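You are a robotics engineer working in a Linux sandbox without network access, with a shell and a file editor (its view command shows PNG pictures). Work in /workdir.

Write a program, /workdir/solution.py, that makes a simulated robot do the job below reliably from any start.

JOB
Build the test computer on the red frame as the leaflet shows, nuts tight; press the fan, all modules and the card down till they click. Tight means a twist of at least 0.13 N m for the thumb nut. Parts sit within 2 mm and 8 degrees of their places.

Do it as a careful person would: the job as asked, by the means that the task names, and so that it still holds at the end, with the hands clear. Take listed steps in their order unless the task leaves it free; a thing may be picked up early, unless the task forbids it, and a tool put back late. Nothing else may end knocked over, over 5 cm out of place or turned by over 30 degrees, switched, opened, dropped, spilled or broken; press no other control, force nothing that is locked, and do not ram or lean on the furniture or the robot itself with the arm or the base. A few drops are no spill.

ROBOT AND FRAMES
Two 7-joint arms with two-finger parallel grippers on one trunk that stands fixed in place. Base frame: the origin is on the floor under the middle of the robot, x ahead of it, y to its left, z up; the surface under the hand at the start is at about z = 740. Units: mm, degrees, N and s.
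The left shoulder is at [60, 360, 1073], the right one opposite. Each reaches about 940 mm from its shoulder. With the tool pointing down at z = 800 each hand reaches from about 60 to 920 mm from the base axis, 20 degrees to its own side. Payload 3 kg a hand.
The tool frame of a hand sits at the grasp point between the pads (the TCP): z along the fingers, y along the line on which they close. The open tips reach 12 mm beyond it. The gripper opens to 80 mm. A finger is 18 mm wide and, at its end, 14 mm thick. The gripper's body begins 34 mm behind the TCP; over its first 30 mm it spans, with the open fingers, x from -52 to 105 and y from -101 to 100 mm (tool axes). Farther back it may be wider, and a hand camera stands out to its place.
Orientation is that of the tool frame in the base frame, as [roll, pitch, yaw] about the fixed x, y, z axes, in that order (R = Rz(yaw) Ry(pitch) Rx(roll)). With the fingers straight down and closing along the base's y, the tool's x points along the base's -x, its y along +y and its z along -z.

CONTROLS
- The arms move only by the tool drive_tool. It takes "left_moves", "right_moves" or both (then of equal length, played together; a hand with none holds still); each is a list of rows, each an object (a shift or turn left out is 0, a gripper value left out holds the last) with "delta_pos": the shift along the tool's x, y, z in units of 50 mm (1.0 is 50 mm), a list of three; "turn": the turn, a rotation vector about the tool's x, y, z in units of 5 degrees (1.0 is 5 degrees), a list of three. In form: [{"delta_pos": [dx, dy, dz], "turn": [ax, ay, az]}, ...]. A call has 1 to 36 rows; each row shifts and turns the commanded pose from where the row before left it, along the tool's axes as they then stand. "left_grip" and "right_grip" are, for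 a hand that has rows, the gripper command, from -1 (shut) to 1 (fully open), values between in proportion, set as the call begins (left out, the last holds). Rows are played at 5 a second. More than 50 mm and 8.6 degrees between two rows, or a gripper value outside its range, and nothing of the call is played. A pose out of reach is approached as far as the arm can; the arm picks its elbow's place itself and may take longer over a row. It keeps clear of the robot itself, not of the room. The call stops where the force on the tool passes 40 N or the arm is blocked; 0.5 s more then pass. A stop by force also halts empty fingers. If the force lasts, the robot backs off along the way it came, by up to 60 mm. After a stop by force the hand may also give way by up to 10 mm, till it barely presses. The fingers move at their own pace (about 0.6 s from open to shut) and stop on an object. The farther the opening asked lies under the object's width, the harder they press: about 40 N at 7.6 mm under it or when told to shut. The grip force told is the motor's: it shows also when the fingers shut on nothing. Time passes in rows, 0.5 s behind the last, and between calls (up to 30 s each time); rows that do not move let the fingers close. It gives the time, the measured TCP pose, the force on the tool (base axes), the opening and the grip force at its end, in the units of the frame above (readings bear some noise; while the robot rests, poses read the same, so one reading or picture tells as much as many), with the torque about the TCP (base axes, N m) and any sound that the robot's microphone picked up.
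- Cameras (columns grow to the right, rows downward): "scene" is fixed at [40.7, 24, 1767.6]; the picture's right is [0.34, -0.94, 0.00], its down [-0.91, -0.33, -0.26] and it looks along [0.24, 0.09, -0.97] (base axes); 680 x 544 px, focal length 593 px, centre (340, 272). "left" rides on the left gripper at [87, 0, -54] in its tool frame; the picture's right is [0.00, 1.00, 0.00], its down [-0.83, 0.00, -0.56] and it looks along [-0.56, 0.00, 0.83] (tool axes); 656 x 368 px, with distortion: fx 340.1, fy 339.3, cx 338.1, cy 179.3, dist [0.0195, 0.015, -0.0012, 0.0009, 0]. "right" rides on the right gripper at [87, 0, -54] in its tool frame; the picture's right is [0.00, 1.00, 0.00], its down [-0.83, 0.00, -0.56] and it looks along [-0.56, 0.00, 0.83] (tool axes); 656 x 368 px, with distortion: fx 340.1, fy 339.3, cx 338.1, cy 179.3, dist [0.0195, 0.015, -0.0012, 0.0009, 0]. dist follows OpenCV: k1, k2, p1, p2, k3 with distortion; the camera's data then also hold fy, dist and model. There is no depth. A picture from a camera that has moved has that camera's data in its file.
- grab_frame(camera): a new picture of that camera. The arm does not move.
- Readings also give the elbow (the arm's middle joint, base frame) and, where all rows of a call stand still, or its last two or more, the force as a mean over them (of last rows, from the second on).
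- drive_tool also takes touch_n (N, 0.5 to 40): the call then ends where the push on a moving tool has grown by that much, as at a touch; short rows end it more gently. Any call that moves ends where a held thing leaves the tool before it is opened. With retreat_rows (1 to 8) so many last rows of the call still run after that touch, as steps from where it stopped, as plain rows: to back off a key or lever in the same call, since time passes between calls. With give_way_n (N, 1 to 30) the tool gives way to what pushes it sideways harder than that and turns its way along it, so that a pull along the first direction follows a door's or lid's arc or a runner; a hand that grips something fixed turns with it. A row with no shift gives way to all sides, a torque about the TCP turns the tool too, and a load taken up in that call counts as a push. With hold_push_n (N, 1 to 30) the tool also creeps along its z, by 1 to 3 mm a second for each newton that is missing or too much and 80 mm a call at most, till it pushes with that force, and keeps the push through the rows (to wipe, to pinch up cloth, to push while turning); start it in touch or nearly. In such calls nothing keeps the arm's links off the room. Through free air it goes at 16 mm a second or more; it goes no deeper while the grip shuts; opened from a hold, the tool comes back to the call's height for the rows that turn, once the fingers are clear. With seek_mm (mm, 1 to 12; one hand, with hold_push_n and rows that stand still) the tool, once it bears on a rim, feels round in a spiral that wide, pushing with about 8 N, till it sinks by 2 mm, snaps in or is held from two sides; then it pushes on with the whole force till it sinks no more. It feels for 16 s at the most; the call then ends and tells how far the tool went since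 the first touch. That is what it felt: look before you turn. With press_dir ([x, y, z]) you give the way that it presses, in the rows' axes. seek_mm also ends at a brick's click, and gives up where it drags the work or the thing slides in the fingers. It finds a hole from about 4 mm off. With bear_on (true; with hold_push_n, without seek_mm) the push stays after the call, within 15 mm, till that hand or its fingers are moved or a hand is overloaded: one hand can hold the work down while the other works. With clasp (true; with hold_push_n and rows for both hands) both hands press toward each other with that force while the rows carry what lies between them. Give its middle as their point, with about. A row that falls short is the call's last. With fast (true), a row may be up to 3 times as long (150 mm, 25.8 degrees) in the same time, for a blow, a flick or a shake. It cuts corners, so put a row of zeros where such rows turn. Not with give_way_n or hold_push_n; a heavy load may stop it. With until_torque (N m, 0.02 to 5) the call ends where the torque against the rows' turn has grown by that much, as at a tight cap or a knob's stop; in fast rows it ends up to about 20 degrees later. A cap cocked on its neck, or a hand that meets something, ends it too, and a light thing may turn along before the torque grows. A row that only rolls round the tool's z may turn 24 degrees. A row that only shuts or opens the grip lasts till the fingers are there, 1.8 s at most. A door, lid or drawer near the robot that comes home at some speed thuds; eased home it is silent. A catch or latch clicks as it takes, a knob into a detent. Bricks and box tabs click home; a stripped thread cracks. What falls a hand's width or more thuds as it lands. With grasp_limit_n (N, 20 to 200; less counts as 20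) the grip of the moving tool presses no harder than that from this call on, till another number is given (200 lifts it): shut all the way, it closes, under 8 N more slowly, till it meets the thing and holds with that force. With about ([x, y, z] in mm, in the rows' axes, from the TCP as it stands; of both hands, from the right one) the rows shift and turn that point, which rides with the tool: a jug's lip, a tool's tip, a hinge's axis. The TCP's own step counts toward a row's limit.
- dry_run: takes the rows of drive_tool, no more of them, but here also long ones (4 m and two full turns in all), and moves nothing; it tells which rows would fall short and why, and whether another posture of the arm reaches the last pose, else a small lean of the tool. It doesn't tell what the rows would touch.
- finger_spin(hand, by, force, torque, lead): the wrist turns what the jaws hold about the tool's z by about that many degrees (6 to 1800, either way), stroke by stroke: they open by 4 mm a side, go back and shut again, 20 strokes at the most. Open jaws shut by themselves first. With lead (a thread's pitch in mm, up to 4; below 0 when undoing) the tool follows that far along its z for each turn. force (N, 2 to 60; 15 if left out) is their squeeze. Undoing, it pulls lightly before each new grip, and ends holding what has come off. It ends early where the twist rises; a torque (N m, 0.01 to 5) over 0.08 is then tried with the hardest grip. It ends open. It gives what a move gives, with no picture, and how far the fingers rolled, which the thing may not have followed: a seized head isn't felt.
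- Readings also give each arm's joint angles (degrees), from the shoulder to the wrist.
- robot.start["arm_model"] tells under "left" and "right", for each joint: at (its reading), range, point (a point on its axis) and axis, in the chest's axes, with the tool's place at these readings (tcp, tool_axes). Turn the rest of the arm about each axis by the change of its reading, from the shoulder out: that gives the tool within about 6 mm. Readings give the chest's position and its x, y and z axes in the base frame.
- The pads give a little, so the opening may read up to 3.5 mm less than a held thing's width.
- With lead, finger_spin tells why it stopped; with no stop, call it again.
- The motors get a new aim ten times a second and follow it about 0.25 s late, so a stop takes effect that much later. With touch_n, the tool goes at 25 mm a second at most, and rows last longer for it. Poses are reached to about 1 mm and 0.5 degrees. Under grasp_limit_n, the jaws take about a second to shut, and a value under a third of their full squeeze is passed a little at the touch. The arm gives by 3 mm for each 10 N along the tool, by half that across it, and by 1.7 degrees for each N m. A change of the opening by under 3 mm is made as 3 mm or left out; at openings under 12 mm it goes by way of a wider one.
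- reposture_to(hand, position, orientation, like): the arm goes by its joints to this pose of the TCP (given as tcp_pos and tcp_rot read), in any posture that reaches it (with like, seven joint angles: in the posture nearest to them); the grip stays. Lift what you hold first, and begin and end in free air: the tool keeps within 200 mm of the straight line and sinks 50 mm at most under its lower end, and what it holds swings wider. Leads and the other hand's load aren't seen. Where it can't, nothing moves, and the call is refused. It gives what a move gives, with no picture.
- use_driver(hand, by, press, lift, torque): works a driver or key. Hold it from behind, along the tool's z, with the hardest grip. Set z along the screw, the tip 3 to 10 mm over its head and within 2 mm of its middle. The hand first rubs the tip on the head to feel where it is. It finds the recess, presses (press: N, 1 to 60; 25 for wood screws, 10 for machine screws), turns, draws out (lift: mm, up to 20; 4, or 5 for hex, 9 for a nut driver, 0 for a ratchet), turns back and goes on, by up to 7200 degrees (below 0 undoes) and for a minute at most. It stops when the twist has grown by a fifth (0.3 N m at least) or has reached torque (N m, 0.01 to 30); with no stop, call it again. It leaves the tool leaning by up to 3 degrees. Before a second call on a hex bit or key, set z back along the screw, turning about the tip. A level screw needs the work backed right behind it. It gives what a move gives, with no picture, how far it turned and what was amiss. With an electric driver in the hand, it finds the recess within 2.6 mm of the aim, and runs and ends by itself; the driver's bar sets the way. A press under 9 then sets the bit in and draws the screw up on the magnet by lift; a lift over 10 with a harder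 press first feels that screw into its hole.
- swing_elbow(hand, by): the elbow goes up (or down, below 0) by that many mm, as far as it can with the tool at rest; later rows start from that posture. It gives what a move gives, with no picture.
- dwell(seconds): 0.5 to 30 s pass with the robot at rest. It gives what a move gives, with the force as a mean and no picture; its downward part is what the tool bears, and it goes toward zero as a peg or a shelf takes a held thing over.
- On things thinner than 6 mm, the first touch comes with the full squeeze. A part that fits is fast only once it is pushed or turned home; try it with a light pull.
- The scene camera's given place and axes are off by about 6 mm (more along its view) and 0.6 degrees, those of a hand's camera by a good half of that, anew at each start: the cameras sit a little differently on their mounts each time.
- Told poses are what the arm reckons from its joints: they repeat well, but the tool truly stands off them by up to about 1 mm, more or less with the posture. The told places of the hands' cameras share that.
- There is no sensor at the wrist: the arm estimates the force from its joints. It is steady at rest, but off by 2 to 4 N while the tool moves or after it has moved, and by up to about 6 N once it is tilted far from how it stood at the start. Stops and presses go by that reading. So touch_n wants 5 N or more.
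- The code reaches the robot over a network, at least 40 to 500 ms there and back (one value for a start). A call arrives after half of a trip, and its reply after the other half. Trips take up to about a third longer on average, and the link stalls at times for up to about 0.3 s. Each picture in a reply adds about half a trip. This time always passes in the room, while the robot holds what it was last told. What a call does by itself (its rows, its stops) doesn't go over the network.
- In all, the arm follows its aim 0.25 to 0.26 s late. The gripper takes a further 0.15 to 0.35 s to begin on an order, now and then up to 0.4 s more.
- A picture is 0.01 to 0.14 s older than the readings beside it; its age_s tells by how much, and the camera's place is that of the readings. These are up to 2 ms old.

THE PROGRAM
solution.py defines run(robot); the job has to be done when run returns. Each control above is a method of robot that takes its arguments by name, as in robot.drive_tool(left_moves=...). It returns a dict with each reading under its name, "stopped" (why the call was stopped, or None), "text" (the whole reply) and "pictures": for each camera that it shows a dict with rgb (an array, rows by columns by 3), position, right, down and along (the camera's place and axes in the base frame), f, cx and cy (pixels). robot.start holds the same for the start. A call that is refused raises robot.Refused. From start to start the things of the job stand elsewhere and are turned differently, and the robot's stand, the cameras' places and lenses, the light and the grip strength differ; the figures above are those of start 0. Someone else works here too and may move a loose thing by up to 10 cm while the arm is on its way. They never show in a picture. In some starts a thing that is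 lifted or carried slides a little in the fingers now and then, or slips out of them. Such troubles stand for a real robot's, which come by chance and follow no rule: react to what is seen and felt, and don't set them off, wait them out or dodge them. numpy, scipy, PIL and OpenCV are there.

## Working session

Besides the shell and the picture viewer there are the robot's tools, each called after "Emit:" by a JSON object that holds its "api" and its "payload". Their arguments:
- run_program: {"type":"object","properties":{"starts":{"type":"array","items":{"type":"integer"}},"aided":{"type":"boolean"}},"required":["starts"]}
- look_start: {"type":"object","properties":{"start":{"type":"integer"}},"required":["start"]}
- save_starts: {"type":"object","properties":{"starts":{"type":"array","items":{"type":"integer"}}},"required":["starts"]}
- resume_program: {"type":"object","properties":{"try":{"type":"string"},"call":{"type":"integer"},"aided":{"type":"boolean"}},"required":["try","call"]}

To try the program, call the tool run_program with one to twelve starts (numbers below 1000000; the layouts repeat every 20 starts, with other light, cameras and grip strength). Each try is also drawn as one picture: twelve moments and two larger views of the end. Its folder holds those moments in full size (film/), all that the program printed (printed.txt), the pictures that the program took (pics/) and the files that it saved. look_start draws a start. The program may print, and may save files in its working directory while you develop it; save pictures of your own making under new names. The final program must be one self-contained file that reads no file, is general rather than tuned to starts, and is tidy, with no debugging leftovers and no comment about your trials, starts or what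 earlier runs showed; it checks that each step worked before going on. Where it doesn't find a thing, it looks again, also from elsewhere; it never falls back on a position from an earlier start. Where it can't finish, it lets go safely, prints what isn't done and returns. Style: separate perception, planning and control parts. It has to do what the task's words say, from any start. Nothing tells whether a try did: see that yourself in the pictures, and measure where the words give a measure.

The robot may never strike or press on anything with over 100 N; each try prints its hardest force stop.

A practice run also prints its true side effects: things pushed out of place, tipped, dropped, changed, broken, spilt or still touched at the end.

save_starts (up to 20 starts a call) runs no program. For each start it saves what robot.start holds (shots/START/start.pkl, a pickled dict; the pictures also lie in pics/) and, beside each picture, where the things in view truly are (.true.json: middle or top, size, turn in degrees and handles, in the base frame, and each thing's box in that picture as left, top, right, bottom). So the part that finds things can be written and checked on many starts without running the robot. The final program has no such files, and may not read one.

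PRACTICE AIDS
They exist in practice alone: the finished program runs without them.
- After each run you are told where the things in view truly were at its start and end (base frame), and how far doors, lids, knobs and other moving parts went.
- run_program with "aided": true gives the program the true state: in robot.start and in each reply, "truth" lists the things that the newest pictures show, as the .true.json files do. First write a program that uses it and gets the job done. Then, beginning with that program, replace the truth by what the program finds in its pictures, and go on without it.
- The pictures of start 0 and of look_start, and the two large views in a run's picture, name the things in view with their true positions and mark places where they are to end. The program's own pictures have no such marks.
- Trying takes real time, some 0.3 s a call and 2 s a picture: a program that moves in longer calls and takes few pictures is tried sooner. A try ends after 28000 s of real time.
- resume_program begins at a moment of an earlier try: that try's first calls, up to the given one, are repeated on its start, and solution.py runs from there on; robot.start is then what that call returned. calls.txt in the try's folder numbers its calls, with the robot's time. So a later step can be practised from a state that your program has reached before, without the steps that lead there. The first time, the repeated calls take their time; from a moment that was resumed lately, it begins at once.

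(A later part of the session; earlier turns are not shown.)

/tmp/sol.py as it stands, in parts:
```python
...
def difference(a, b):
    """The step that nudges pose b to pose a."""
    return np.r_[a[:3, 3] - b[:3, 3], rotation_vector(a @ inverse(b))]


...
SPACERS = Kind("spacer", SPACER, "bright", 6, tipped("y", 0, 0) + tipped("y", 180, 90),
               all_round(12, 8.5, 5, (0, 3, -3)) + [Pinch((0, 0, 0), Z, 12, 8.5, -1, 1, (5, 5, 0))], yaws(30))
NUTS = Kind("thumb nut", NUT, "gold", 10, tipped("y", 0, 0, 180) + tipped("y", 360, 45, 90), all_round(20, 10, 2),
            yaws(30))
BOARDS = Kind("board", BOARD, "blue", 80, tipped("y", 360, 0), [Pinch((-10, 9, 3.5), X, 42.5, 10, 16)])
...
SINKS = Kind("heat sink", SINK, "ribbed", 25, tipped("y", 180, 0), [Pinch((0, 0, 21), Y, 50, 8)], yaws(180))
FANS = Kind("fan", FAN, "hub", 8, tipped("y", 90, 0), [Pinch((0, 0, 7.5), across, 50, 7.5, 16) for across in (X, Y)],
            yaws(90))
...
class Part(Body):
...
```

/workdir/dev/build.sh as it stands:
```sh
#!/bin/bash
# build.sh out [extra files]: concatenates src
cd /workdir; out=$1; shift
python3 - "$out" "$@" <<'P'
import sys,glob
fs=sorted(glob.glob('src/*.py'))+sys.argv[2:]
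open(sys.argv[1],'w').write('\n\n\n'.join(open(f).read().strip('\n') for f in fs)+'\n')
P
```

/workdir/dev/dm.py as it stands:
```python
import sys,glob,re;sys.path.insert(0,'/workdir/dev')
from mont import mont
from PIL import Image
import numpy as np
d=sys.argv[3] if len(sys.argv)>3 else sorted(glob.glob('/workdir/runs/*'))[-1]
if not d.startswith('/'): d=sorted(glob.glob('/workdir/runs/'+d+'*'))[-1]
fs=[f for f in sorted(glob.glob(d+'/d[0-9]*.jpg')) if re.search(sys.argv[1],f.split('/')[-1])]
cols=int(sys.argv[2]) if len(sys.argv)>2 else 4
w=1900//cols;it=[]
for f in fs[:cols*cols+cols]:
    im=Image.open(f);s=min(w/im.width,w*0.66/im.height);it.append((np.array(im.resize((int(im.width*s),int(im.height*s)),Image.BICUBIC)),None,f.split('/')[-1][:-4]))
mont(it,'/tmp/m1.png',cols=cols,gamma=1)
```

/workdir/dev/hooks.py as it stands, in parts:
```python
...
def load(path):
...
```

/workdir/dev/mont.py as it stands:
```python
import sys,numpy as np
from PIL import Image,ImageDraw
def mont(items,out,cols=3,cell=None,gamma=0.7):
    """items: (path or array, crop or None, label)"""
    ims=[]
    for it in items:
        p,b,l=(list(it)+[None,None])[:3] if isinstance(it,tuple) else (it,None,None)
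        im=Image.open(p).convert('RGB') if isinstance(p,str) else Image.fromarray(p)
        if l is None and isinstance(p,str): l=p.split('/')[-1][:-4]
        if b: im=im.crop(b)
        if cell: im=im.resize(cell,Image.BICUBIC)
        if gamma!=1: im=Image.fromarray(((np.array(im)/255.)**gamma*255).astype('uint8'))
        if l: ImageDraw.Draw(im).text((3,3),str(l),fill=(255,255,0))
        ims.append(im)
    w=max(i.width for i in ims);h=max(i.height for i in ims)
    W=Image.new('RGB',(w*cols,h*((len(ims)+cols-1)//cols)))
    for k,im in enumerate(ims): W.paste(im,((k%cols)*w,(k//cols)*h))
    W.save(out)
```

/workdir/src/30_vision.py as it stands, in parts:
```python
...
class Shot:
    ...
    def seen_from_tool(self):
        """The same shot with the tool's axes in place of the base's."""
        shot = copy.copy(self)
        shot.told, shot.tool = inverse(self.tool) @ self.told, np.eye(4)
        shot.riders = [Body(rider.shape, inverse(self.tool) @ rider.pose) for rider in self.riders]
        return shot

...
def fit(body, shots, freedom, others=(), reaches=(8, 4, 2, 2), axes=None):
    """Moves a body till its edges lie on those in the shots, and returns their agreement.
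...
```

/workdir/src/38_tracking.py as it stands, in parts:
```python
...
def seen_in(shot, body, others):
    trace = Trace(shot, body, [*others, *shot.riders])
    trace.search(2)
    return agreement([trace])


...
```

```bash
cd /workdir; L(){ awk -v a=$2 -v b=$3 '$1>=a && $1<=b' runs/$1/log.txt | cut -c1-${4:-170}; }; L 032_start132 245 287 230; sed -n '280,287p' runs/032_start132/calls.txt | cut -c1-250; echo; L 032_start120 112 122 230;  sed -n '112,120p' runs/032_start120/calls.txt | cut -c1-250
```

```text
 245  621   base board 0.77 [-1.4 -2.8  0.  -0.6] total [-3.9  1.   0.7  0.4]
 245  621   sits True 0.61 [-0.3 -0.7 -0.1] t0.4 TRUE[-1.1 -0.8  0.1] t0 y140.0
 245  621  === step 7 thumb nut real 911
 245  621   take nut [ 288.3 -188.8  755.1] t0 right cost 1.6 lean 7 open 33  
 249  630   reloc nut 0.85 [-0.3  0.8 -0.   0.   0.   0. ] t0 TRUE[-0.  -1.  -0.1] t0 y-163.0
 251  634   reloc nut 0.40 [ 0.  -0.1  0.   0.   0.   0. ] t0 TRUE[-0.  -0.9 -0.1] t0 y-163.0
 259  643   closed gap 17.8 [-0.2 -0.1  0.1] F [0.  0.7 1.1]
 264  650   held 0.65 [-0.3 -0.1 -0.4 -0.  -0.4  0. ] [-0.2 -0.1  9.7]
 264  650   base board 0.57 [ 0.1  0.8 -0.2  0.3] total [-3.8  1.8  0.5  0.7]
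 266  653   held 0.75 [ 0.4 -0.  -0.2 -0.   0.5  0. ] [ 0.2 -0.1  9.5]
 266  653   base board 0.40 [-0.1  0.1  0.4 -0. ] total [-3.9  1.9  0.8  0.7]
 269  658   touch_down 1 left 11.3 (-0.1 0.3|-0.2 -0.0 0.09)  -> left 3.6 (-0.9 0.0|-0.1 -0.1 0.08) F[ 0.8 -0.3  2.1] gap 17.8
 271  663   ! drive_tool ['right hand out of reach, approached as far as the arm can: row 11 (row 11: joint 7 at its end (1 is at the shoulder); short by 0.0']
 272  667   stroke True [342.2  56.2 796.2 -39.4 175.6  -0.2] F[ 1.4 -2.8  0.2] gap 19.4 [-0.06, 0.23, -0.06]
 275  676   ! drive_tool ['right hand out of reach, approached as far as the arm can: row 9 (row 9: joint 7 at its end (1 is at the shoulder); short by 0.0 m']
 275  676   stroke True [ 342.    57.7  794.2 -148.4 -101.2    0.4] F[-0.7  1.6  0.5] gap 18.0 [-0.11, 0.1, 0.03]
 276  677   ! drive_tool ['right hand out of reach, approached as far as the arm can: row 3 (row 3: joint 7 at its end (1 is at the shoulder); short by 0.0 m']
 278  680   ! drive_tool ['stopped in row 2 (right hand): the held thing left the tool; the commanded pose is now the measured one']
 278  680   stroke False [341.8  59.9 796.  149.2 100.4  -0. ] F[1.1 0.3 0.9] gap 15.1 [-0.19, 0.13, -0.11]
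 279  682   ! drive_tool ['right hand out of reach, approached as far as the arm can: row 3 (row 3: joint 7 at its end (1 is at the shoulder); short by 0.0 m']
 280  700   ! finger_spin ['fingers rolled: 0.0', 'strokes: 1', 'stopped: the grip shut on nothing']
 281  702   ! finger_spin ['fingers rolled: 0.0', 'strokes: 0', 'stopped: the jaws are shut, and hold nothing']
 282  704   ! finger_spin ['fingers rolled: 0.0', 'strokes: 0', 'stopped: the jaws are shut, and hold nothing']
 284  706   ! drive_tool ['right hand out of reach, approached as far as the arm can: row 1 (row 1: joint 7 at its end (1 is at the shoulder); short by 34.0 ']
 284  706   TROUBLE Trouble the right hand was stopped on its way
 285  708   ! drive_tool ['right hand out of reach, approached as far as the arm can: row 1 (row 1: joint 7 at its end (1 is at the shoulder); short by 11.0 ']
 285  708   TROUBLE Trouble the right hand was stopped on its way
 286  710   ! drive_tool ["right hand out of reach, approached as far as the arm can: row 1 (row 1: the arm would meet the robot's body; short by 12.0 mm and"]
 286  710   TROUBLE Trouble the right hand was stopped on its way
 287  711   ! drive_tool ["right hand out of reach, approached as far as the arm can: row 1 (row 1: the arm would meet the robot's body; short by 34.0 mm and"]
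 287  711   TROUBLE Trouble the right hand was stopped on its way
280 699.6 s finger_spin
281 701.8 s finger_spin
282 703.9 s finger_spin
283 705.5 s drive_tool
284 706.4 s drive_tool
285 708.2 s drive_tool
286 709.8 s drive_tool
287 711.4 s drive_tool

 112  263   base frame 0.77 [-0.1 -0.5  0.   0.1] total [ 0.3 -0.3  0.2 -0. ]
 112  263   sits True 0.71 [-0.4 -0.6  0.9] t0.3 TRUE[-1.4 -0.4  0.5] t0 y-31.0
 112  263  === step 3 spacer real 348
 112  263   take spacer [229.9 196.6 745.1] t0 left cost 24.2 lean 22 open 18 rest 
 115  301   ! drive_tool ["left hand out of reach, approached as far as the arm can: row 2 (row 2: the arm would meet the robot's body; short by 33.0 mm and "]
 115  301   TROUBLE Trouble the left hand was stopped on its way
 115  301   take spacer [229.9 196.6 745.1] t0 left cost 27.2 lean 22 open 18 rest 
 118  336   ! drive_tool ['left hand out of reach, approached as far as the arm can: row 1 (row 1: joint 4, 7 at its end (1 is at the shoulder); short by 25.']
 118  336   TROUBLE Trouble the left hand was stopped on its way
 118  336   take spacer [229.9 196.6 745.1] t0 left cost 32.2 lean 22 open 18 rest 
 121  373   ! drive_tool ["left hand out of reach, approached as far as the arm can: row 2 (row 2: the arm would meet the robot's body; short by 34.0 mm and "]
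 121  373   TROUBLE Trouble the left hand was stopped on its way
 121  373   take spacer [229.9 196.6 745.1] t0 left cost 35.2 lean 22 open 18 rest 
112 263.2 s grab_frame
113 294.6 s drive_tool
114 299.4 s reposture_to
115 300.9 s drive_tool
116 330.0 s drive_tool
117 334.8 s reposture_to
118 335.8 s drive_tool
119 366.7 s drive_tool
120 371.7 s reposture_to
```

```bash
cd /workdir; L(){ awk -v a=$2 -v b=$3 '$1>=a && $1<=b' runs/$1/log.txt | cut -c1-${4:-170}; }; L 032_start127 642 760 150; echo; L 032_start129 509 619 150 | grep -vE " base | held |reloc"
```

```text
 642 1553   base board 0.79 [-0.1 -0.1  0.2  0. ] total [-2.2  4.6  0.1  3.4]
 642 1553   sits True 0.68 [-0.4 -0.1 -0.6] t0.3 TRUE[0.1 0.1 0.2] t0 y-87.0
 642 1553  === step 13 memory module real 2082
 642 1553   take module [ 460.3 -130.8  763.6] t0 right cost 1.8 lean 0 open 18  
 646 1564   reloc module 0.74 [-0.1  0.3 -0.1  0.3 -0.3  0.1] t0 TRUE[ 0.8 -0.4  0.5] t2 y0.0
 648 1566   reloc module 0.62 [-0.2 -0.1  0.2 -0.1  0.3 -0.1] t0 TRUE[ 0.9 -0.3  0.3] t2 y0.0
 650 1569   closed gap 4.7 [-0.2 -0.  -0.1] F [-1.2 -1.6 -1.3]
 655 1577   held 0.51 [-3.   0.  -0.2  0.  -3.3  0.2] [-2.7  0.  39.2]
 655 1577   base board 0.74 [ 0.1  0.1  0.1 -0.1] total [-2.2  4.6  0.2  3.3]
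 657 1580   held 0.61 [ 0.   0.  -0.   0.1  0.   0. ] [-2.7  0.  39.2]
 657 1580   base board 0.65 [-0.1  0.  -0.  -0. ] total [-2.2  4.7  0.2  3.3]
 659 1585   touch_down 1 left 9.3 (-0.0 -0.3|-0.4 0.4 0.11)  -> left 3.5 (0.3 -0.1|-0.4 0.4 0.11) F[-0.7 -1.3 -1.8] gap 4.7
 665 1592   bear 6 left 3.2 (0.8 0.4|0.1 0.0 0.04) F[-2.6 -4.2 19.6] gap 4.7
 678 1611   touch_down 1 [ 0.1  0.5  7.9  0.1  0.1 -0.2]  -> [ 0.7  0.5  3.8 -0.   0.1 -0.2] F[ 0.5 -1.7  0.4] gap 0.0
 685 1619   bear 7 [ 0.6  0.6  3.6  0.2 -0.4 -0.1] F[-1.1 -6.7 36.2] gap 0.0
 686 1620   ! drive_tool ['stopped in row 2 (right hand): the force on the tool passed its limit at 44 N (the readings are from after the stop); the c
 695 1631   bear 9 [ 0.8  0.5  3.8 -0.1 -0.1  0.1] F[ 2.8 -1.4 37.6] gap 0.0
 696 1632   ! drive_tool ['stopped in row 2 (right hand): the force on the tool passed its limit at 52 N (the readings are from after the stop); the c
 702 1640   bear 6 [ 1.7  0.6  3.8 -0.2 -0.1 -0. ] F[ 3.  -4.6 37. ] gap 0.3
 703 1641   ! drive_tool ['stopped in row 2 (right hand): the force on the tool passed its limit at 54 N (the readings are from after the stop); the c
 706 1643   base board 0.67 [-0.4  0.3 -0.2  0.1] total [-2.7  5.   0.   3.4]
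 706 1643   sits True 0.45 [-0.4  0.1  1.8] t1.3 TRUE[ 1.  -6.   4.4] t3 y-87.0
 706 1643   TROUBLE Trouble the memory module does not get fast
 710 1650   touch_down 1 [ 0.2  0.4  8.2  0.3 -0.  -0.1]  -> [ 1.3  0.2  4.2  0.2 -0.1 -0. ] F[-1.6 -2.9 -0.3] gap 0.0
 717 1659   bear 7 [ 1.1  0.5  3.7 -0.2 -0.1  0.2] F[ 1.  -4.5 37.3] gap 0.0
 718 1660   ! drive_tool ['stopped in row 2 (right hand): the force on the tool passed its limit at 45 N (the readings are from after the stop); the c
 726 1670   bear 8 [ 0.8  0.6  4.   0.1 -0.3 -0. ] F[ 0.3 -4.3 37.5] gap 0.0
 727 1671   ! drive_tool ['stopped in row 2 (right hand): the force on the tool passed its limit at 50 N (the readings are from after the stop); the c
 734 1679   bear 7 [ 1.1  0.5  4.   0.2 -0.  -0.2] F[ 2.5 -5.1 36.1] gap 0.0
 735 1680   ! drive_tool ['stopped in row 2 (right hand): the force on the tool passed its limit at 56 N (the readings are from after the stop); the c
 738 1683   base board 0.67 [0.1 0.3 0.1 0. ] total [-2.6  5.2  0.1  3.4]
 738 1683   sits False 0.46 [-0.4  0.2  2.1] t1.0 TRUE[ 1.  -6.3  4.3] t3 y-87.0
 742 1691   base board 0.75 [ 0.4 -0.3 -0.1 -0. ] total [-2.2  4.9  0.   3.4]
 742 1691   sits True 0.45 [-0.3 -0.   0.2] t0.3 TRUE[ 0.6 -5.9  4.3] t3 y-87.0
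 742 1691   TROUBLE Trouble the memory module does not get fast
 747 1701   touch_down 1 [-0.1 -0.3  8.1 -0.2 -0.3  0.1]  -> [ 0.6  0.6  3.8 -0.3  0.1  0.1] F[-0.4 -1.9  1.1] gap 0.0
 755 1711   bear 8 [ 0.2  0.7  3.4 -0.2 -0.2 -0. ] F[-2.8 -4.4 36.7] gap 0.0
 756 1712   ! drive_tool ['stopped in row 2 (right hand): the force on the tool passed its limit at 46 N (the readings are from after the stop); the c

 509 1214   sits True 0.78 [-0.2  0.9 -0.7] t0.1 TRUE[-1.2  0.4 -0.8] t0 y2.0
 509 1214  === step 13 memory module real 1820
 509 1214   take module [661.9 -80.3 763.9] t0 left cost 3.7 lean 0 open 18  
 516 1225   closed gap 4.6 [ 0.  -0.1  0.2] F [ 1.  -0.5 -0.6]
 525 1240   touch_down 1 left 8.9 (-0.3 -0.3|-0.1 0.2 -0.13)  -> left 4.2 (0.7 -0.7|-0.1 0.2 -0.13) F[-1.1 -1.7  0.1] gap 4.6
 533 1251   bear 8 left 2.2 (0.4 -0.2|0.1 0.1 -0.23) F[ 1.3 -1.5 27.2] gap 4.6
 544 1267   touch_down 1 [-0.6 -0.1  7.9 -0.1 -0.1  0.2]  -> [ 0.7  0.   3.6 -0.1 -0.1  0.2] F[ 2.2 -2.3  0.2] gap 0.0
 554 1280   bear 10 [ 0.4  0.3  2.6 -0.1 -0.3  0.1] F[ 2.8  4.3 36.2] gap 0.0
 555 1280   ! drive_tool ['stopped in row 2 (left hand): the force on the tool passed its limit at 46 N (the readings are from after the stop); the co
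 560 1287   ! drive_tool ['heard: snap']
 560 1287   bear 5 [ 1.8  0.4  0.9 -0.1 -0.1  0.1] F[ 3.2  2.9 29.8] gap 0.0
 566 1293   sits True 0.69 [-1.1 -0.3  0.9] t2.3 TRUE[-0.6 -0.2  0. ] t4 y-89.0
 566 1293  === step 14 memory module real 1957
 566 1293   take module [ 662.  -126.   764.7] t0 left cost 5.6 lean 0 open 18  
 578 1313   closed gap 4.6 [-0.1  0.3  0.1] F [ 1.3  0.5 -1.7]
 587 1329   touch_down 1 left 9.1 (0.1 0.1|0.4 0.1 0.18)  -> left 4.2 (0.8 -0.2|0.4 -0.2 0.18) F[ 2.1 -2.4  2.7] gap 4.6
 594 1338   bear 7 left 3.7 (0.3 -0.3|0.1 -0.2 0.18) F[ 0.2 -0.8 23.2] gap 4.6
 606 1357   touch_down 1 [ 0.1  0.1  8.1  0.2  0.1 -0.1]  -> [ 1.1 -0.7  4.3 -0.2 -0.3 -0.1] F[ 1.1 -1.4 -0.9] gap 0.0
 613 1366   ! drive_tool ['heard: snap']
 613 1366   bear 7 [ 0.  -0.4  0.6  0.1 -0.1  0.1] F[ 3.4 -4.3 28.3] gap 0.0
 619 1372   sits True 0.73 [-0.7 -0.  -0.7] t1.8 TRUE[-1.1  0.1  0.1] t3 y-89.0
 619 1372  === step 15 drive real 2085
 619 1372   take drive [ 666.9 -182.2  784.1] t0 right cost 1.3 lean 0 open 20  
```

```bash
cd /workdir; L(){ awk -v a=$2 -v b=$3 '$1>=a && $1<=b' runs/$1/log.txt | cut -c1-${4:-170}; }; L 032_start127 215 258 150 | sed 's/stroke True/s/'; echo; L 032_start129 340 384 150| sed 's/stroke True/s/'; grep -h -A1 finger_spin runs/032*/log.txt | grep finger_spin | cut -c1-150; python3 - <<'EOF'
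import pickle
st=pickle.load(open('/workdir/runs/032_start132/start.pkl','rb'))
for s in ('left','right'):
    m=st['arm_model'][s]; print([j['range'] for j in (m['joints'] if 'joints' in m else m)])
EOF
```

```text
 216  441   touch_down 1 left 10.6 (-0.1 -0.0|0.0 -0.1 -0.36)  -> left 3.8 (0.3 -0.4|0.1 -0.1 -0.30) F[0.1 0.5 0.7] gap 17.7
 219  448   ! drive_tool ['right hand out of reach, approached as far as the arm can: row 10 (row 10: joint 7 at its end (1 is at the shoulder); short
 219  448   s [503.8   2.5 795.3 159.3  83.6   0.6] F[ 2.8 -2.9 -1.7] gap 18.3 [-0.13, -0.13, -0.05]
 220  450   ! drive_tool ['right hand out of reach, approached as far as the arm can: row 3 (row 3: joint 7 at its end (1 is at the shoulder); short b
 223  454   ! drive_tool ['right hand out of reach, approached as far as the arm can: row 3 (row 3: joint 7 at its end (1 is at the shoulder); short b
 223  454   s [503.    0.9 794.1 159.2  83.9   0.4] F[-0.6 -1.6 -1.7] gap 18.0 [0.22, -0.09, -0.02]
 224  455   ! drive_tool ['right hand out of reach, approached as far as the arm can: row 3 (row 3: joint 7 at its end (1 is at the shoulder); short b
 229  461   ! drive_tool ['right hand out of reach, approached as far as the arm can: row 3 (row 3: joint 7 at its end (1 is at the shoulder); short b
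 229  461   s [503.2   1.3 794.  158.9  84.1   0. ] F[-0.4 -0.5 -2. ] gap 18.0 [0.05, 0.09, -0.03]
 230  463   ! drive_tool ['right hand out of reach, approached as far as the arm can: row 3 (row 3: joint 7 at its end (1 is at the shoulder); short b
 231  464   ! drive_tool ['right hand out of reach, approached as far as the arm can: row 3 (row 3: joint 7 at its end (1 is at the shoulder); short b
 231  464   s [ 502.8    0.8  793.9 -159.3  -83.6   -0.1] F[-0.4 -2.  -0.6] gap 18.0 [0.12, 0.06, -0.04]
 232  466   ! drive_tool ['right hand out of reach, approached as far as the arm can: row 3 (row 3: joint 7 at its end (1 is at the shoulder); short b
 233  467   ! drive_tool ['right hand out of reach, approached as far as the arm can: row 3 (row 3: joint 7 at its end (1 is at the shoulder); short b
 233  467   s [ 502.9    0.7  792.9 -159.3  -83.6   -0.1] F[-0.8 -2.3 -0.6] gap 18.0 [0.2, -0.03, -0.01]
 234  469   ! drive_tool ['right hand out of reach, approached as far as the arm can: row 3 (row 3: joint 7 at its end (1 is at the shoulder); short b
 236  472   ! drive_tool ['right hand out of reach, approached as far as the arm can: row 3 (row 3: joint 7 at its end (1 is at the shoulder); short b
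 236  472   s [502.7   0.8 792.3 159.1  83.5  -0.1] F[-0.3 -1.  -1.4] gap 18.0 [0.15, 0.03, -0.04]
 237  473   ! drive_tool ['right hand out of reach, approached as far as the arm can: row 3 (row 3: joint 7 at its end (1 is at the shoulder); short b
 238  475   ! drive_tool ['right hand out of reach, approached as far as the arm can: row 3 (row 3: joint 7 at its end (1 is at the shoulder); short b
 238  475   s [ 503.2    1.2  792.2 -159.1  -83.7   -0.1] F[-1.1  3.1 -0.5] gap 18.0 [-0.16, -0.05, -0.06]
 239  476   ! drive_tool ['right hand out of reach, approached as far as the arm can: row 3 (row 3: joint 7 at its end (1 is at the shoulder); short b
 240  539   ! finger_spin ['fingers rolled: 880.0', 'strokes: 6']
 241  609   ! finger_spin ['fingers rolled: 615.0', 'strokes: 8']
 242  616   ! finger_spin ['stopped: the force on the tool passed its limit at 40 N (the readings are from after the stop); the commanded pose is now 
 244  618   TROUBLE Trouble the thumb nut does not get fast
 248  624   base board 0.73 [-0.4  2.6  0.   0.1] total [-1.4  2.3  0.3  0.8]
 248  624   sits True 0.83 [ 0.3 -0.2  1.5] t0.3 TRUE[ 1.4 -0.8  1.8] t0 y-168.0
 252  631   closed gap 17.7 [ 0.2 -0.1  0.1] F [ 0.5  0.2 -0.5]
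 254  635   ! drive_tool ['right hand out of reach, approached as far as the arm can: row 6 (row 6: joint 7 at its end (1 is at the shoulder); short b
 255  671   ! finger_spin ['fingers rolled: 305.0', 'strokes: 4', 'stopped: the twist at the wrist rose to the torque asked for']
 258  674   base board 0.72 [ 1.6  2.2 -0.1  1.8] total [0.2 4.5 0.2 2.7]
 258  674   sits True 0.69 [-0.6 -0.7  0.3] t0.1 TRUE[ 0.4 -0.7  0.8] t0 y-116.0
 258  674  === step 7 thumb nut real 1056
 258  674   take nut [564.9 -20.6 749.3] t89 right cost 20.7 lean 7 open 33 rest 

 341  778   held 0.60 [ 0.1 -0.  -0.1 -0.   0.8  0. ] [ 0.3 -0.1 10.1]
 341  778   base board 0.60 [ 0.1  0.2  0.1 -0. ] total [ 1.2  0.1  0.5 -1.4]
 346  786   touch_down 1 left 10.5 (-0.0 -0.5|-0.1 -0.2 -0.34)  -> left 4.5 (-0.3 -0.4|-0.1 -0.1 -0.34) F[-0.3 -0.1  0.3] gap 17.7
 348  790   ! drive_tool ['right hand out of reach, approached as far as the arm can: row 8 (row 8: joint 7 at its end (1 is at the shoulder); short b
 349  795   s [548.5  51.6 796.4  -0.2 179.9   0.5] F[ 4.2 -0.6  1. ] gap 18.0 [0.03, 0.11, -0.02]
 352  801   ! drive_tool ['right hand out of reach, approached as far as the arm can: row 8 (row 8: joint 7 at its end (1 is at the shoulder); short b
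 352  801   s [ 546.    49.4  796.5 -154.8  -91.6    0.6] F[-3.1 -5.1  1.6] gap 17.7 [-0.11, 0.1, -0.24]
 353  803   ! drive_tool ['right hand out of reach, approached as far as the arm can: row 3 (row 3: joint 7 at its end (1 is at the shoulder); short b
 356  807   ! drive_tool ['right hand out of reach, approached as far as the arm can: row 3 (row 3: joint 7 at its end (1 is at the shoulder); short b
 356  807   s [546.8  51.7 796.4 154.4  92.4  -0.1] F[-0.1 -0.5  2.3] gap 18.0 [0.2, 0.12, -0.11]
 357  808   ! drive_tool ['right hand out of reach, approached as far as the arm can: row 3 (row 3: joint 7 at its end (1 is at the shoulder); short b
 359  812   ! drive_tool ['right hand out of reach, approached as far as the arm can: row 3 (row 3: joint 7 at its end (1 is at the shoulder); short b
 359  812   s [ 546.8   51.7  795.  -154.3  -92.4   -0.4] F[0.1 0.1 1.2] gap 18.0 [0.08, 0.22, -0.08]
 360  813   ! drive_tool ['right hand out of reach, approached as far as the arm can: row 3 (row 3: joint 7 at its end (1 is at the shoulder); short b
 361  815   ! drive_tool ['right hand out of reach, approached as far as the arm can: row 3 (row 3: joint 7 at its end (1 is at the shoulder); short b
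 361  815   s [547.1  51.9 794.2 154.3  92.4  -0.4] F[-2.3 -1.   1.4] gap 18.0 [0.05, 0.26, -0.17]
 362  817   ! drive_tool ['right hand out of reach, approached as far as the arm can: row 3 (row 3: joint 7 at its end (1 is at the shoulder); short b
 363  818   ! drive_tool ['right hand out of reach, approached as far as the arm can: row 3 (row 3: joint 7 at its end (1 is at the shoulder); short b
 363  818   s [ 547.1   51.9  794.3 -154.1  -92.4   -0.1] F[-2.9  0.1  1.3] gap 18.0 [0.04, 0.22, -0.15]
 364  820   ! drive_tool ['right hand out of reach, approached as far as the arm can: row 3 (row 3: joint 7 at its end (1 is at the shoulder); short b
 366  823   ! drive_tool ['right hand out of reach, approached as far as the arm can: row 3 (row 3: joint 7 at its end (1 is at the shoulder); short b
 366  823   s [547.   52.1 793.2 154.2  92.3  -0.2] F[-0.3  0.5  1.2] gap 18.0 [-0.01, 0.08, -0.14]
 367  824   ! drive_tool ['right hand out of reach, approached as far as the arm can: row 3 (row 3: joint 7 at its end (1 is at the shoulder); short b
 368  885   ! finger_spin ['fingers rolled: 880.0', 'strokes: 6']
 369  930   ! finger_spin ['fingers rolled: 170.0', 'strokes: 2', 'stopped: the grip shut on nothing']
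 370  933   ! finger_spin ['fingers rolled: 0.0', 'strokes: 0', 'stopped: the jaws are shut, and hold nothing']
 372  936   TROUBLE Trouble the thumb nut does not get fast
 374  939   base board 0.76 [ 0.2 -3.2 -0.3  2.5] total [ 1.4 -3.   0.1  1.1]
 374  939   sits True 0.65 [ 0.4 -0.5  0.8] t0.6 TRUE[-0.1 -0.5  0.4] t0 y-153.0
 378  947   closed gap 18.6 [0.4 0.5 0.3] F [ 1.5 -1.1 -0.5]
 381 1017   ! finger_spin ['fingers rolled: 750.0', 'strokes: 8', 'stopped: the twist at the wrist rose to the torque asked for']
 384 1020   base board 0.72 [ 3.   2.7  0.7 -0.5] total [ 4.4 -0.3  0.8  0.6]
 384 1020   sits True 0.70 [-0.  -0.3  0.9] t0.5 TRUE[ 0.5  0.2 -0.5] t0 y-172.0
 384 1020  === step 9 processor real 1608
 384 1020   take processor [490.9 410.7 757.9] t2 left cost 2.2 lean 2 open 51  
 190  391   ! finger_spin ['fingers rolled: 268.0', 'strokes: 5', 'stopped: the twist at the wrist rose to the torque asked for']
 240  539   ! finger_spin ['fingers rolled: 880.0', 'strokes: 6']
 241  609   ! finger_spin ['fingers rolled: 615.0', 'strokes: 8']
 242  616   ! finger_spin ['stopped: the force on the tool passed its limit at 40 N (the readings are from after the stop); the commanded pose is now 
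 255  671   ! finger_spin ['fingers rolled: 305.0', 'strokes: 4', 'stopped: the twist at the wrist rose to the torque asked for']
 335  862   ! finger_spin ['fingers rolled: 880.0', 'strokes: 6']
 336  923   ! finger_spin ['fingers rolled: 890.0', 'strokes: 6']
 337  958   ! finger_spin ['fingers rolled: 229.0', 'strokes: 4', 'stopped: the twist at the wrist rose to the torque asked for']
 479 1278   ! finger_spin ['fingers rolled: 261.0', 'strokes: 4', 'stopped: the twist at the wrist rose to the torque asked for']
 230  457   ! finger_spin ['fingers rolled: 194.0', 'strokes: 4', 'stopped: the twist at the wrist rose to the torque asked for']
 276  613   ! finger_spin ['fingers rolled: 409.0', 'strokes: 6', 'stopped: the twist at the wrist rose to the torque asked for']
 322  746   ! finger_spin ['fingers rolled: 194.0', 'strokes: 4', 'stopped: the twist at the wrist rose to the torque asked for']
 368  885   ! finger_spin ['fingers rolled: 880.0', 'strokes: 6']
 369  930   ! finger_spin ['fingers rolled: 170.0', 'strokes: 2', 'stopped: the grip shut on nothing']
 370  933   ! finger_spin ['fingers rolled: 0.0', 'strokes: 0', 'stopped: the jaws are shut, and hold nothing']
 381 1017   ! finger_spin ['fingers rolled: 750.0', 'strokes: 8', 'stopped: the twist at the wrist rose to the torque asked for']
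 193  407   ! finger_spin ['fingers rolled: 1020.0', 'strokes: 8', 'stopped: the twist at the wrist rose to the torque asked for']
 241  546   ! finger_spin ['fingers rolled: 880.0', 'strokes: 6']
 242  618   ! finger_spin ['fingers rolled: 856.0', 'strokes: 7', 'stopped: the twist at the wrist rose to the torque asked for']
 280  700   ! finger_spin ['fingers rolled: 0.0', 'strokes: 1', 'stopped: the grip shut on nothing']
 281  702   ! finger_spin ['fingers rolled: 0.0', 'strokes: 0', 'stopped: the jaws are shut, and hold nothing']
 282  704   ! finger_spin ['fingers rolled: 0.0', 'strokes: 0', 'stopped: the jaws are shut, and hold nothing']Traceback (most recent call last):
  File "<stdin>", line 4, in <module>
TypeError: string indices must be integers, not 'str'
```

```bash
cd /workdir; cat src/50_kinematics.py; dev/py dev/dm.py 'd06(46|48|55|57)_[rh]|d07(06|38|42)_s' 4 032_start127
```

```text
# ----------------------------------------------------------------------------
# Planning, first part: what the arms can reach
# ----------------------------------------------------------------------------

def spins(axis, angles):
    """Rotation matrices about one axis, for an array of angles in radians."""
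    cross = np.cross(np.eye(3), axis)
    angles = np.asarray(angles, float)[..., None, None]
    return np.eye(3) + np.sin(angles) * cross + (1 - np.cos(angles)) * (cross @ cross)


def spun(matrices, vectors):
    return np.einsum("...ij,...j->...i", matrices, vectors)


def undone(matrices):
    return np.swapaxes(matrices, -1, -2)


def angle_about(axis, a, b):
    return np.arctan2(np.cross(a, b) @ axis, (a * b).sum(-1) - (a @ axis) * (b @ axis))


def two_spins(first, second, a, b, branch):
    """The angles about two axes that bring a to b, and whether there are any."""
    a, b = np.broadcast_arrays(a, b)
    dot, normal = first @ second, np.cross(first, second)
    p = (dot * (a @ second) - b @ first) / (dot * dot - 1)
    q = (dot * (b @ first) - a @ second) / (dot * dot - 1)
    rest = ((a * a).sum(-1) - p * p - q * q - 2 * p * q * dot) / (normal @ normal)
    between = np.outer(p, first) + np.outer(q, second) + np.outer(branch * np.sqrt(np.maximum(rest, 0)), normal)
    return angle_about(first, between, b), angle_about(second, a, between), rest > 0


class Kinematics:
    """A seven-joint arm whose first three axes meet in the shoulder."""

    def __init__(self, model, chest):
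        self.rest = np.array(model["at"], float)
        self.low, self.high = np.array(model["range"], float).T
        self.low[3] = max(self.low[3], 35)  # a nearly straight elbow is hard to bend again
        self.points, self.axes = apply(chest, model["point"]), unit(model["axis"]) @ chest[:3, :3].T
        self.tool = chest @ frame_from(*model["tool_axes"][1:], model["tcp"])
        self.shoulder = self.points[0]

    def joints(self, angles):
        """A point on each joint's axis, for rows of joint angles."""
        angles = np.radians(angles - self.rest)
        rotation, offset, points = np.eye(3), np.zeros(angles.shape[:-1] + (3,)), []
        for i in range(7):
            points.append(spun(rotation, self.points[i]) + offset)
            rotation = rotation @ spins(self.axes[i], angles[..., i])
            offset = points[-1] - spun(rotation, self.points[i])
        return np.stack(points, -2)

    def tool_at(self, angles):
        tool = self.tool
        for point, axis, angle in list(zip(self.points, self.axes, angles - self.rest))[::-1]:
            tool = shift(*point) @ turn(axis, angle) @ shift(*-point) @ tool
        return tool

    def solutions(self, tool):
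        """Rows of joint angles that give this tool pose, one for every few degrees of the last joint."""
        axes, shoulder, elbow, wrist = self.axes, self.shoulder, self.points[3], self.points[4]
        last = np.radians(np.arange(self.low[6], self.high[6], 2.0) - self.rest[6])
        motion = tool @ inverse(self.tool)
        hand = motion[:3, :3] @ spins(axes[6], -last)
        goal = apply(motion, self.points[6]) + spun(hand, wrist - self.points[6])
        fore, upper = (v - axes[3] * (axes[3] @ v) for v in (wrist - elbow, shoulder - elbow))
        span = ((goal - shoulder) ** 2).sum(1) - (axes[3] @ (wrist - shoulder)) ** 2
        cosine = (fore @ fore + upper @ upper - span) / (2 * np.linalg.norm(fore) * np.linalg.norm(upper))
        near = np.abs(cosine) < 1
        last, hand, goal = last[near], hand[near], goal[near]
        bend = angle_about(axes[3], fore, upper) - np.arccos(cosine[near])
        a = spun(undone(hand), shoulder - goal)
        b = spun(spins(axes[3], -bend), shoulder - elbow) + elbow - wrist
        rows = []
        for wrist_branch in (1, -1):
            fifth, sixth, exists = two_spins(axes[4], axes[5], a, b, wrist_branch)
            arm = hand @ undone(spins(axes[3], bend) @ spins(axes[4], fifth) @ spins(axes[5], sixth))
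            for shoulder_branch in (1, -1):
                first, second, _ = two_spins(axes[0], axes[1], axes[2], spun(arm, axes[2]), shoulder_branch)
                left_over = undone(spins(axes[0], first) @ spins(axes[1], second)) @ arm
                third = angle_about(axes[2], axes[1], spun(left_over, axes[1]))
                rows.append(np.c_[first, second, third, bend, fifth, sixth, last][exists])
        middle = (self.low + self.high) / 2
        return wrapped(np.degrees(np.concatenate(rows)) + self.rest - middle) + middle

    def posture(self, tool):
        """The best joint angles for a tool pose, elbow up, and their ease (below 0: out of reach)."""
        angles = self.solutions(tool)
        margin = np.minimum(angles - self.low, self.high - angles).min(1)
        usable = (margin > 1) & (np.abs(angles[:, 4]) < 100) & (np.abs(angles[:, 2]) < 70)
        usable &= self.joints(angles)[:, 3, 2] > self.shoulder[2]
        if not usable.any():
            return None, -1.0
        ease = np.where(usable, np.minimum(margin, 10) + 0.1 * (70 - np.abs(angles[:, 2])), -1)
        return angles[ease.argmax()], float(ease.max())
```

View /tmp/m1.png

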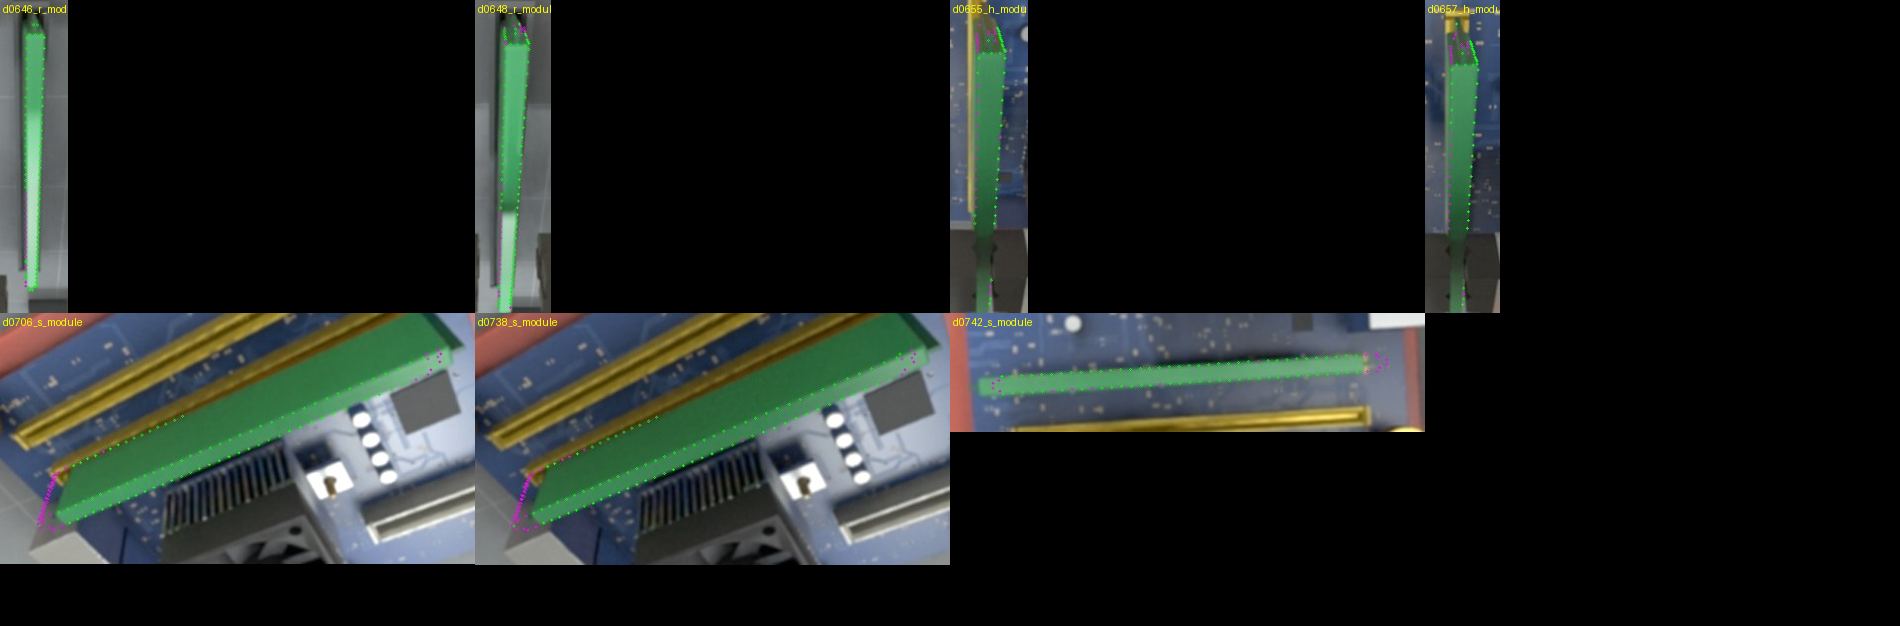

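```bash
cd /workdir; cat > /tmp/a.py <<'EOF'
from tools import *
from collections import defaultdict
R=defaultdict(list)
for f in sorted(glob.glob('/workdir/runs/03[12]*/held*.pk')):
    held,shot=load(f[14:-3]);h=shot.seen_from_tool()
    if held.kind in (SPACERS,NUTS,BOARDS,SINKS,FANS): continue
    p=held.pose;out='%s %s %.2f'%(f[15:17],f[23:26]+f[-7:-3],seen_in(h,held,[]))
    for s in ([1.2,.3,.6,.5,2.5,.5],[1.0,.3,.6,.5,.25,.5]):
        q=Part(held.kind,p);e=fit(q,[h],np.array(s),reaches=(6,3,2));d=difference(q.pose,p);out+=' | %.2f x%+.1f z%+.1f r%+.1f'%(e,d[0],d[2],d[4])
    R[held.kind.name].append((out,abs(d[0])>0.7 or 'r+0' not in out.split('|')[1] and 'r-0' not in out.split('|')[1]))
for k,v in R.items():
    print(k,len(v))
    for o,big in v[:40]:
        if big: print('  ',o)
EOF
dev/py /tmp/a.py; sed -n '/^def fit/,/^def calibrate/p' src/30_vision.py | head -60
```

```text
processor 11
   31 1220162 0.30 | 0.40 x+0.4 z+0.1 r-1.2 | 0.34 x+0.3 z+0.0 r-0.0
   31 1260162 0.32 | 0.55 x+0.5 z+0.1 r+2.5 | 0.39 x-0.1 z-0.1 r+0.0
   31 1330170 0.16 | 0.29 x+0.2 z+0.4 r+1.5 | 0.18 x+0.3 z+0.5 r+0.0
   32 1270495 0.58 | 0.70 x-0.6 z+0.3 r+2.3 | 0.63 x-0.3 z+0.2 r+0.0
clock cell 10
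   31 1220183 0.49 | 0.58 x-0.8 z-0.2 r+0.2 | 0.58 x-0.7 z-0.3 r+0.0
   32 1270566 0.18 | 0.37 x-1.6 z-0.5 r+1.8 | 0.34 x-1.7 z-0.7 r+0.0
   32 1290422 0.32 | 0.54 x-0.7 z-0.2 r+0.7 | 0.54 x-0.7 z-0.2 r+0.0
memory module 30
drive 8
card 33
power module 6
def fit(body, shots, freedom, others=(), reaches=(8, 4, 2, 2), axes=None):
    """Moves a body till its edges lie on those in the shots, and returns their agreement.

    freedom tells how far it may be off (three shifts, three turns), in the base's axes or in those of axes.
    """
    basis = np.kron(np.eye(2), np.eye(3) if axes is None else axes[:3, :3].T)
    prior = basis.T @ np.diag(1 / np.maximum(freedom, 1e-3) ** 2) @ basis
    start, traces = body.pose, []
    for reach in reaches:
        traces = [Trace(shot, body, [*others, *shot.riders]) for shot in shots]
        for trace in traces:
            trace.search(reach)
        for scale in (reach, reach / 2, max(reach / 3, 0.8)):
            matrix, vector = prior.copy(), prior @ difference(start, body.pose)
            for trace in traces:
                errors, slope, points = trace.errors()
                rows = levers(slope, points, body.pose[:3, 3])
                weighted = rows.T * robust_weights(trace, errors, scale)
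                matrix += weighted @ rows
                vector += weighted @ errors
            body.pose = nudged(body.pose, np.linalg.solve(matrix, vector))
    return agreement(traces)


def calibrate(lens, shots, level):
```

```bash
cd /workdir; L(){ awk -v a=$2 -v b=$3 '$1>=a && $1<=b' runs/$1/log.txt | cut -c1-${4:-170}; }; L 032_start127 482 540 150; L 032_start127 972 1000 200;  L 032_start127 340 425 130 | grep -E "take|REF|TROU|closed" | uniq
```

```text
 482 1281   base board 0.78 [ 0.1 -0.3  0.1 -0. ] total [-1.6  3.7  0.8  3. ]
 482 1281   sits True 0.44 [-0.2  0.5  0.6] t0.4 TRUE[-0.5  1.2 -0.4] t0 y-3.0
 482 1281  === step 9 processor real 1816
 482 1281   take processor [290.9 359.5 758.6] t2 left cost 16.4 lean 35 open 51 rest 
 486 1315   reloc processor 0.79 [ 0.1  0.  -0.3  0.  -0.   0.5] t2 TRUE[-0.1  0.5 -1.4] t0 y-85.0
 488 1317   reloc processor 0.61 [ 0.   0.1 -0.5  0.  -0.  -0. ] t2 TRUE[-0.1  0.5 -0.9] t0 y-85.0
 490 1320   closed gap 36.3 [0.1 0.1 0.6] F [ 1.   0.9 -1.3]
 495 1328   held 0.70 [-0.6  0.   0.3  0.   2.3  0. ] [-4.2  0.  15.1]
 498 1333   take processor [269.5  92.5 749.6] t0 left cost 4.0 lean 0 open 44  
 502 1339   reloc processor 0.67 [-0.4 -0.5  0.1  2.5 -1.  -0.9] t2 TRUE[-0.1  1.1  0.3] t0 y-91.0
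 504 1342   reloc processor 0.69 [-0.   0.2  0.4 -1.1  0.8  0.2] t1 TRUE[-0.1  0.8 -0.2] t0 y-91.0
 509 1349   closed gap 36.3 [-0.  -0.7 24.6] F [-0.1 -0.6 -2. ]
 509 1349   TROUBLE Lost the fingers missed the processor
 515 1356   stock - [] +  n 18
 515 1356   take processor [269.1  92.2 750.2] t1 right cost 4.5 lean 1 open 44  
 519 1366   reloc processor 0.67 [-0.6  1.5 -0.5 -4.  -0.8  0.4] t2 TRUE[ 0.6 -0.9  0.3] t0 y-91.0
 521 1368   reloc processor 0.71 [-0.1 -0.2 -0.   1.3  1.3 -0.2] t1 TRUE[ 0.7 -0.6  0.3] t0 y-91.0
 527 1376   closed gap 33.5 [ 0.2  0.6 24.5] F [-0.1 -1.8 -0.7]
 527 1376   TROUBLE Lost the fingers missed the processor
 533 1386   stock - [] +  n 18
 533 1386   take processor [268.3  93.6 749.7] t1 left cost 9.3 lean 1 open 44  
 536 1390   reloc processor 0.71 [-1.1 -1.5  0.3  3.1 -0.3  0.2] t1 TRUE[ 0.7  1.1 -0. ] t0 y-90.0
 538 1393   reloc processor 0.59 [-0.1  0.2  0.6 -0.2 -0.1 -0. ] t1 TRUE[ 0.8  0.8 -0.6] t0 y-90.0
 973 1986   base board 0.72 [ 0.2 -0.2 -0.3  0. ] total [-1.9  6.1 -0.2  3.5]
 973 1986   sits False 0.17 [0.2 0.  0. ] t0.4 TRUE[ -0.6 -19.2   4.5] t10 y-87.0
 975 1988   base board 0.76 [-0.1  0.1  0.1 -0. ] total [-2.   6.2 -0.1  3.4]
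 975 1988   sits False 0.00 [-0.   0.   0.3] t0.1 TRUE[ -0.5 -19.2   4.4] t10 y-87.0
 975 1988   TROUBLE Lost the memory module does not sit in its seat
 979 1994   stock - [] +  n 17
 979 1994   take module [ 460.2 -176.   763.7] t0 right cost 1.8 lean 0 open 18  
 982 2005   reloc module 0.49 [ 0.2  1.1 -0.1 -0.1 -0.2 -0.9] t0 TRUE[ 0.6 -0.1  0.4] t3 y0.0
 984 2008   reloc module 0.46 [-0.3  0.4  0.2 -0.1  0.1  0.2] t0 TRUE[ 0.9 -0.5  0.2] t3 y0.0
 987 2012   closed gap 4.7 [-0.1  0.2 -0.4] F [ 0.1 -3.1 -1.8]
 992 2020   held 0.46 [ 0.2 -0.1  0.  -0.1  0.  -0.1] [ 0.2 -0.1 39.2]
 992 2020   base board 0.72 [-0.2  0.2  0.2  0. ] total [-2.2  6.4  0.1  3.4]
 993 2023   TROUBLE Trouble the right hand was stopped on its way
 994 2023   held 0.39 [ 0.1 -0.   0.  -0.   0.3  0. ] [ 0.3 -0.1 39.2]
 996 2024   held 0.54 [ 3.1 -0.  -1.   0.   5.6 -0.1] [ 3.3 -0.1 38.2]
 996 2024   base board 0.76 [0.  0.1 0.1 0. ] total [-2.2  6.5  0.2  3.4]
 997 2028   TROUBLE Trouble the right hand was stopped on its way
 998 2028   held 0.44 [ 0.2 -0.   0.  -0.   0.8  0.1] [ 3.5 -0.1 38.2]
1000 2030   held 0.47 [ 0.2  0.1 -0.1  0.1  0.4  0. ] [ 3.7 -0.1 38.2]
1000 2030   base board 0.75 [-0.1 -0.4 -0.2 -0. ] total [-2.3  6.1  0.   3.4]
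 340  961   take nut [ 560.3 -311.4  750.9] t179 right cost 31.0 lean 29 open 26 rest 
 344  971   take nut [ 560.9 -312.1  746.8] t180 right cost 32.5 lean 7 open 26 rest 
 352 1012   closed gap 18.9 [-0.3 -0.   0.5] F [-1.6 -1.4 -0.9]
 360 1028   take nut [270.1  78.  754.8] t180 right cost 28.3 lean 29 open 33 rest 
 368 1052   closed gap 17.4 [-0.   0.2  0.3] F [-0.7 -1.6 -0.6]
 376 1066   take nut [ 286.3 -116.5  757.3] t89 right cost 13.7 lean 29 open 33 rest 
 378 1068   REFUSED reposture_to it found no way there; nothing moved
 380 1070   REFUSED reposture_to it found no way there; nothing moved
 382 1071   REFUSED reposture_to it found no way there; nothing moved
 385 1073   REFUSED reposture_to it found no way there; nothing moved
 385 1073   TROUBLE Trouble the right arm found no way
 385 1073   take nut [ 286.3 -116.5  757.3] t89 right cost 18.7 lean 29 open 33 rest 
 386 1073   REFUSED reposture_to it found no way there; nothing moved
 388 1075   REFUSED reposture_to it found no way there; nothing moved
 390 1076   REFUSED reposture_to it found no way there; nothing moved
 393 1078   REFUSED reposture_to it found no way there; nothing moved
 393 1078   TROUBLE Trouble the right arm found no way
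 393 1078   take nut [ 286.3 -116.5  757.3] t89 left cost 17.7 lean 44 open 33 rest 
 402 1096   closed gap 17.7 [ 0.2 -0.5  0.4] F [-0.6 -0.7 -2.1]
 405 1099   REFUSED reposture_to it found no way there; nothing moved
 407 1102   REFUSED reposture_to it found no way there; nothing moved
 409 1104   REFUSED reposture_to it found no way there; nothing moved
 412 1106   REFUSED reposture_to it found no way there; nothing moved
 412 1106   TROUBLE Trouble the left arm found no way
 423 1124   take nut [ 287.5 -118.2  757.3] t89 left cost 22.5 lean 29 open 33 rest 
```

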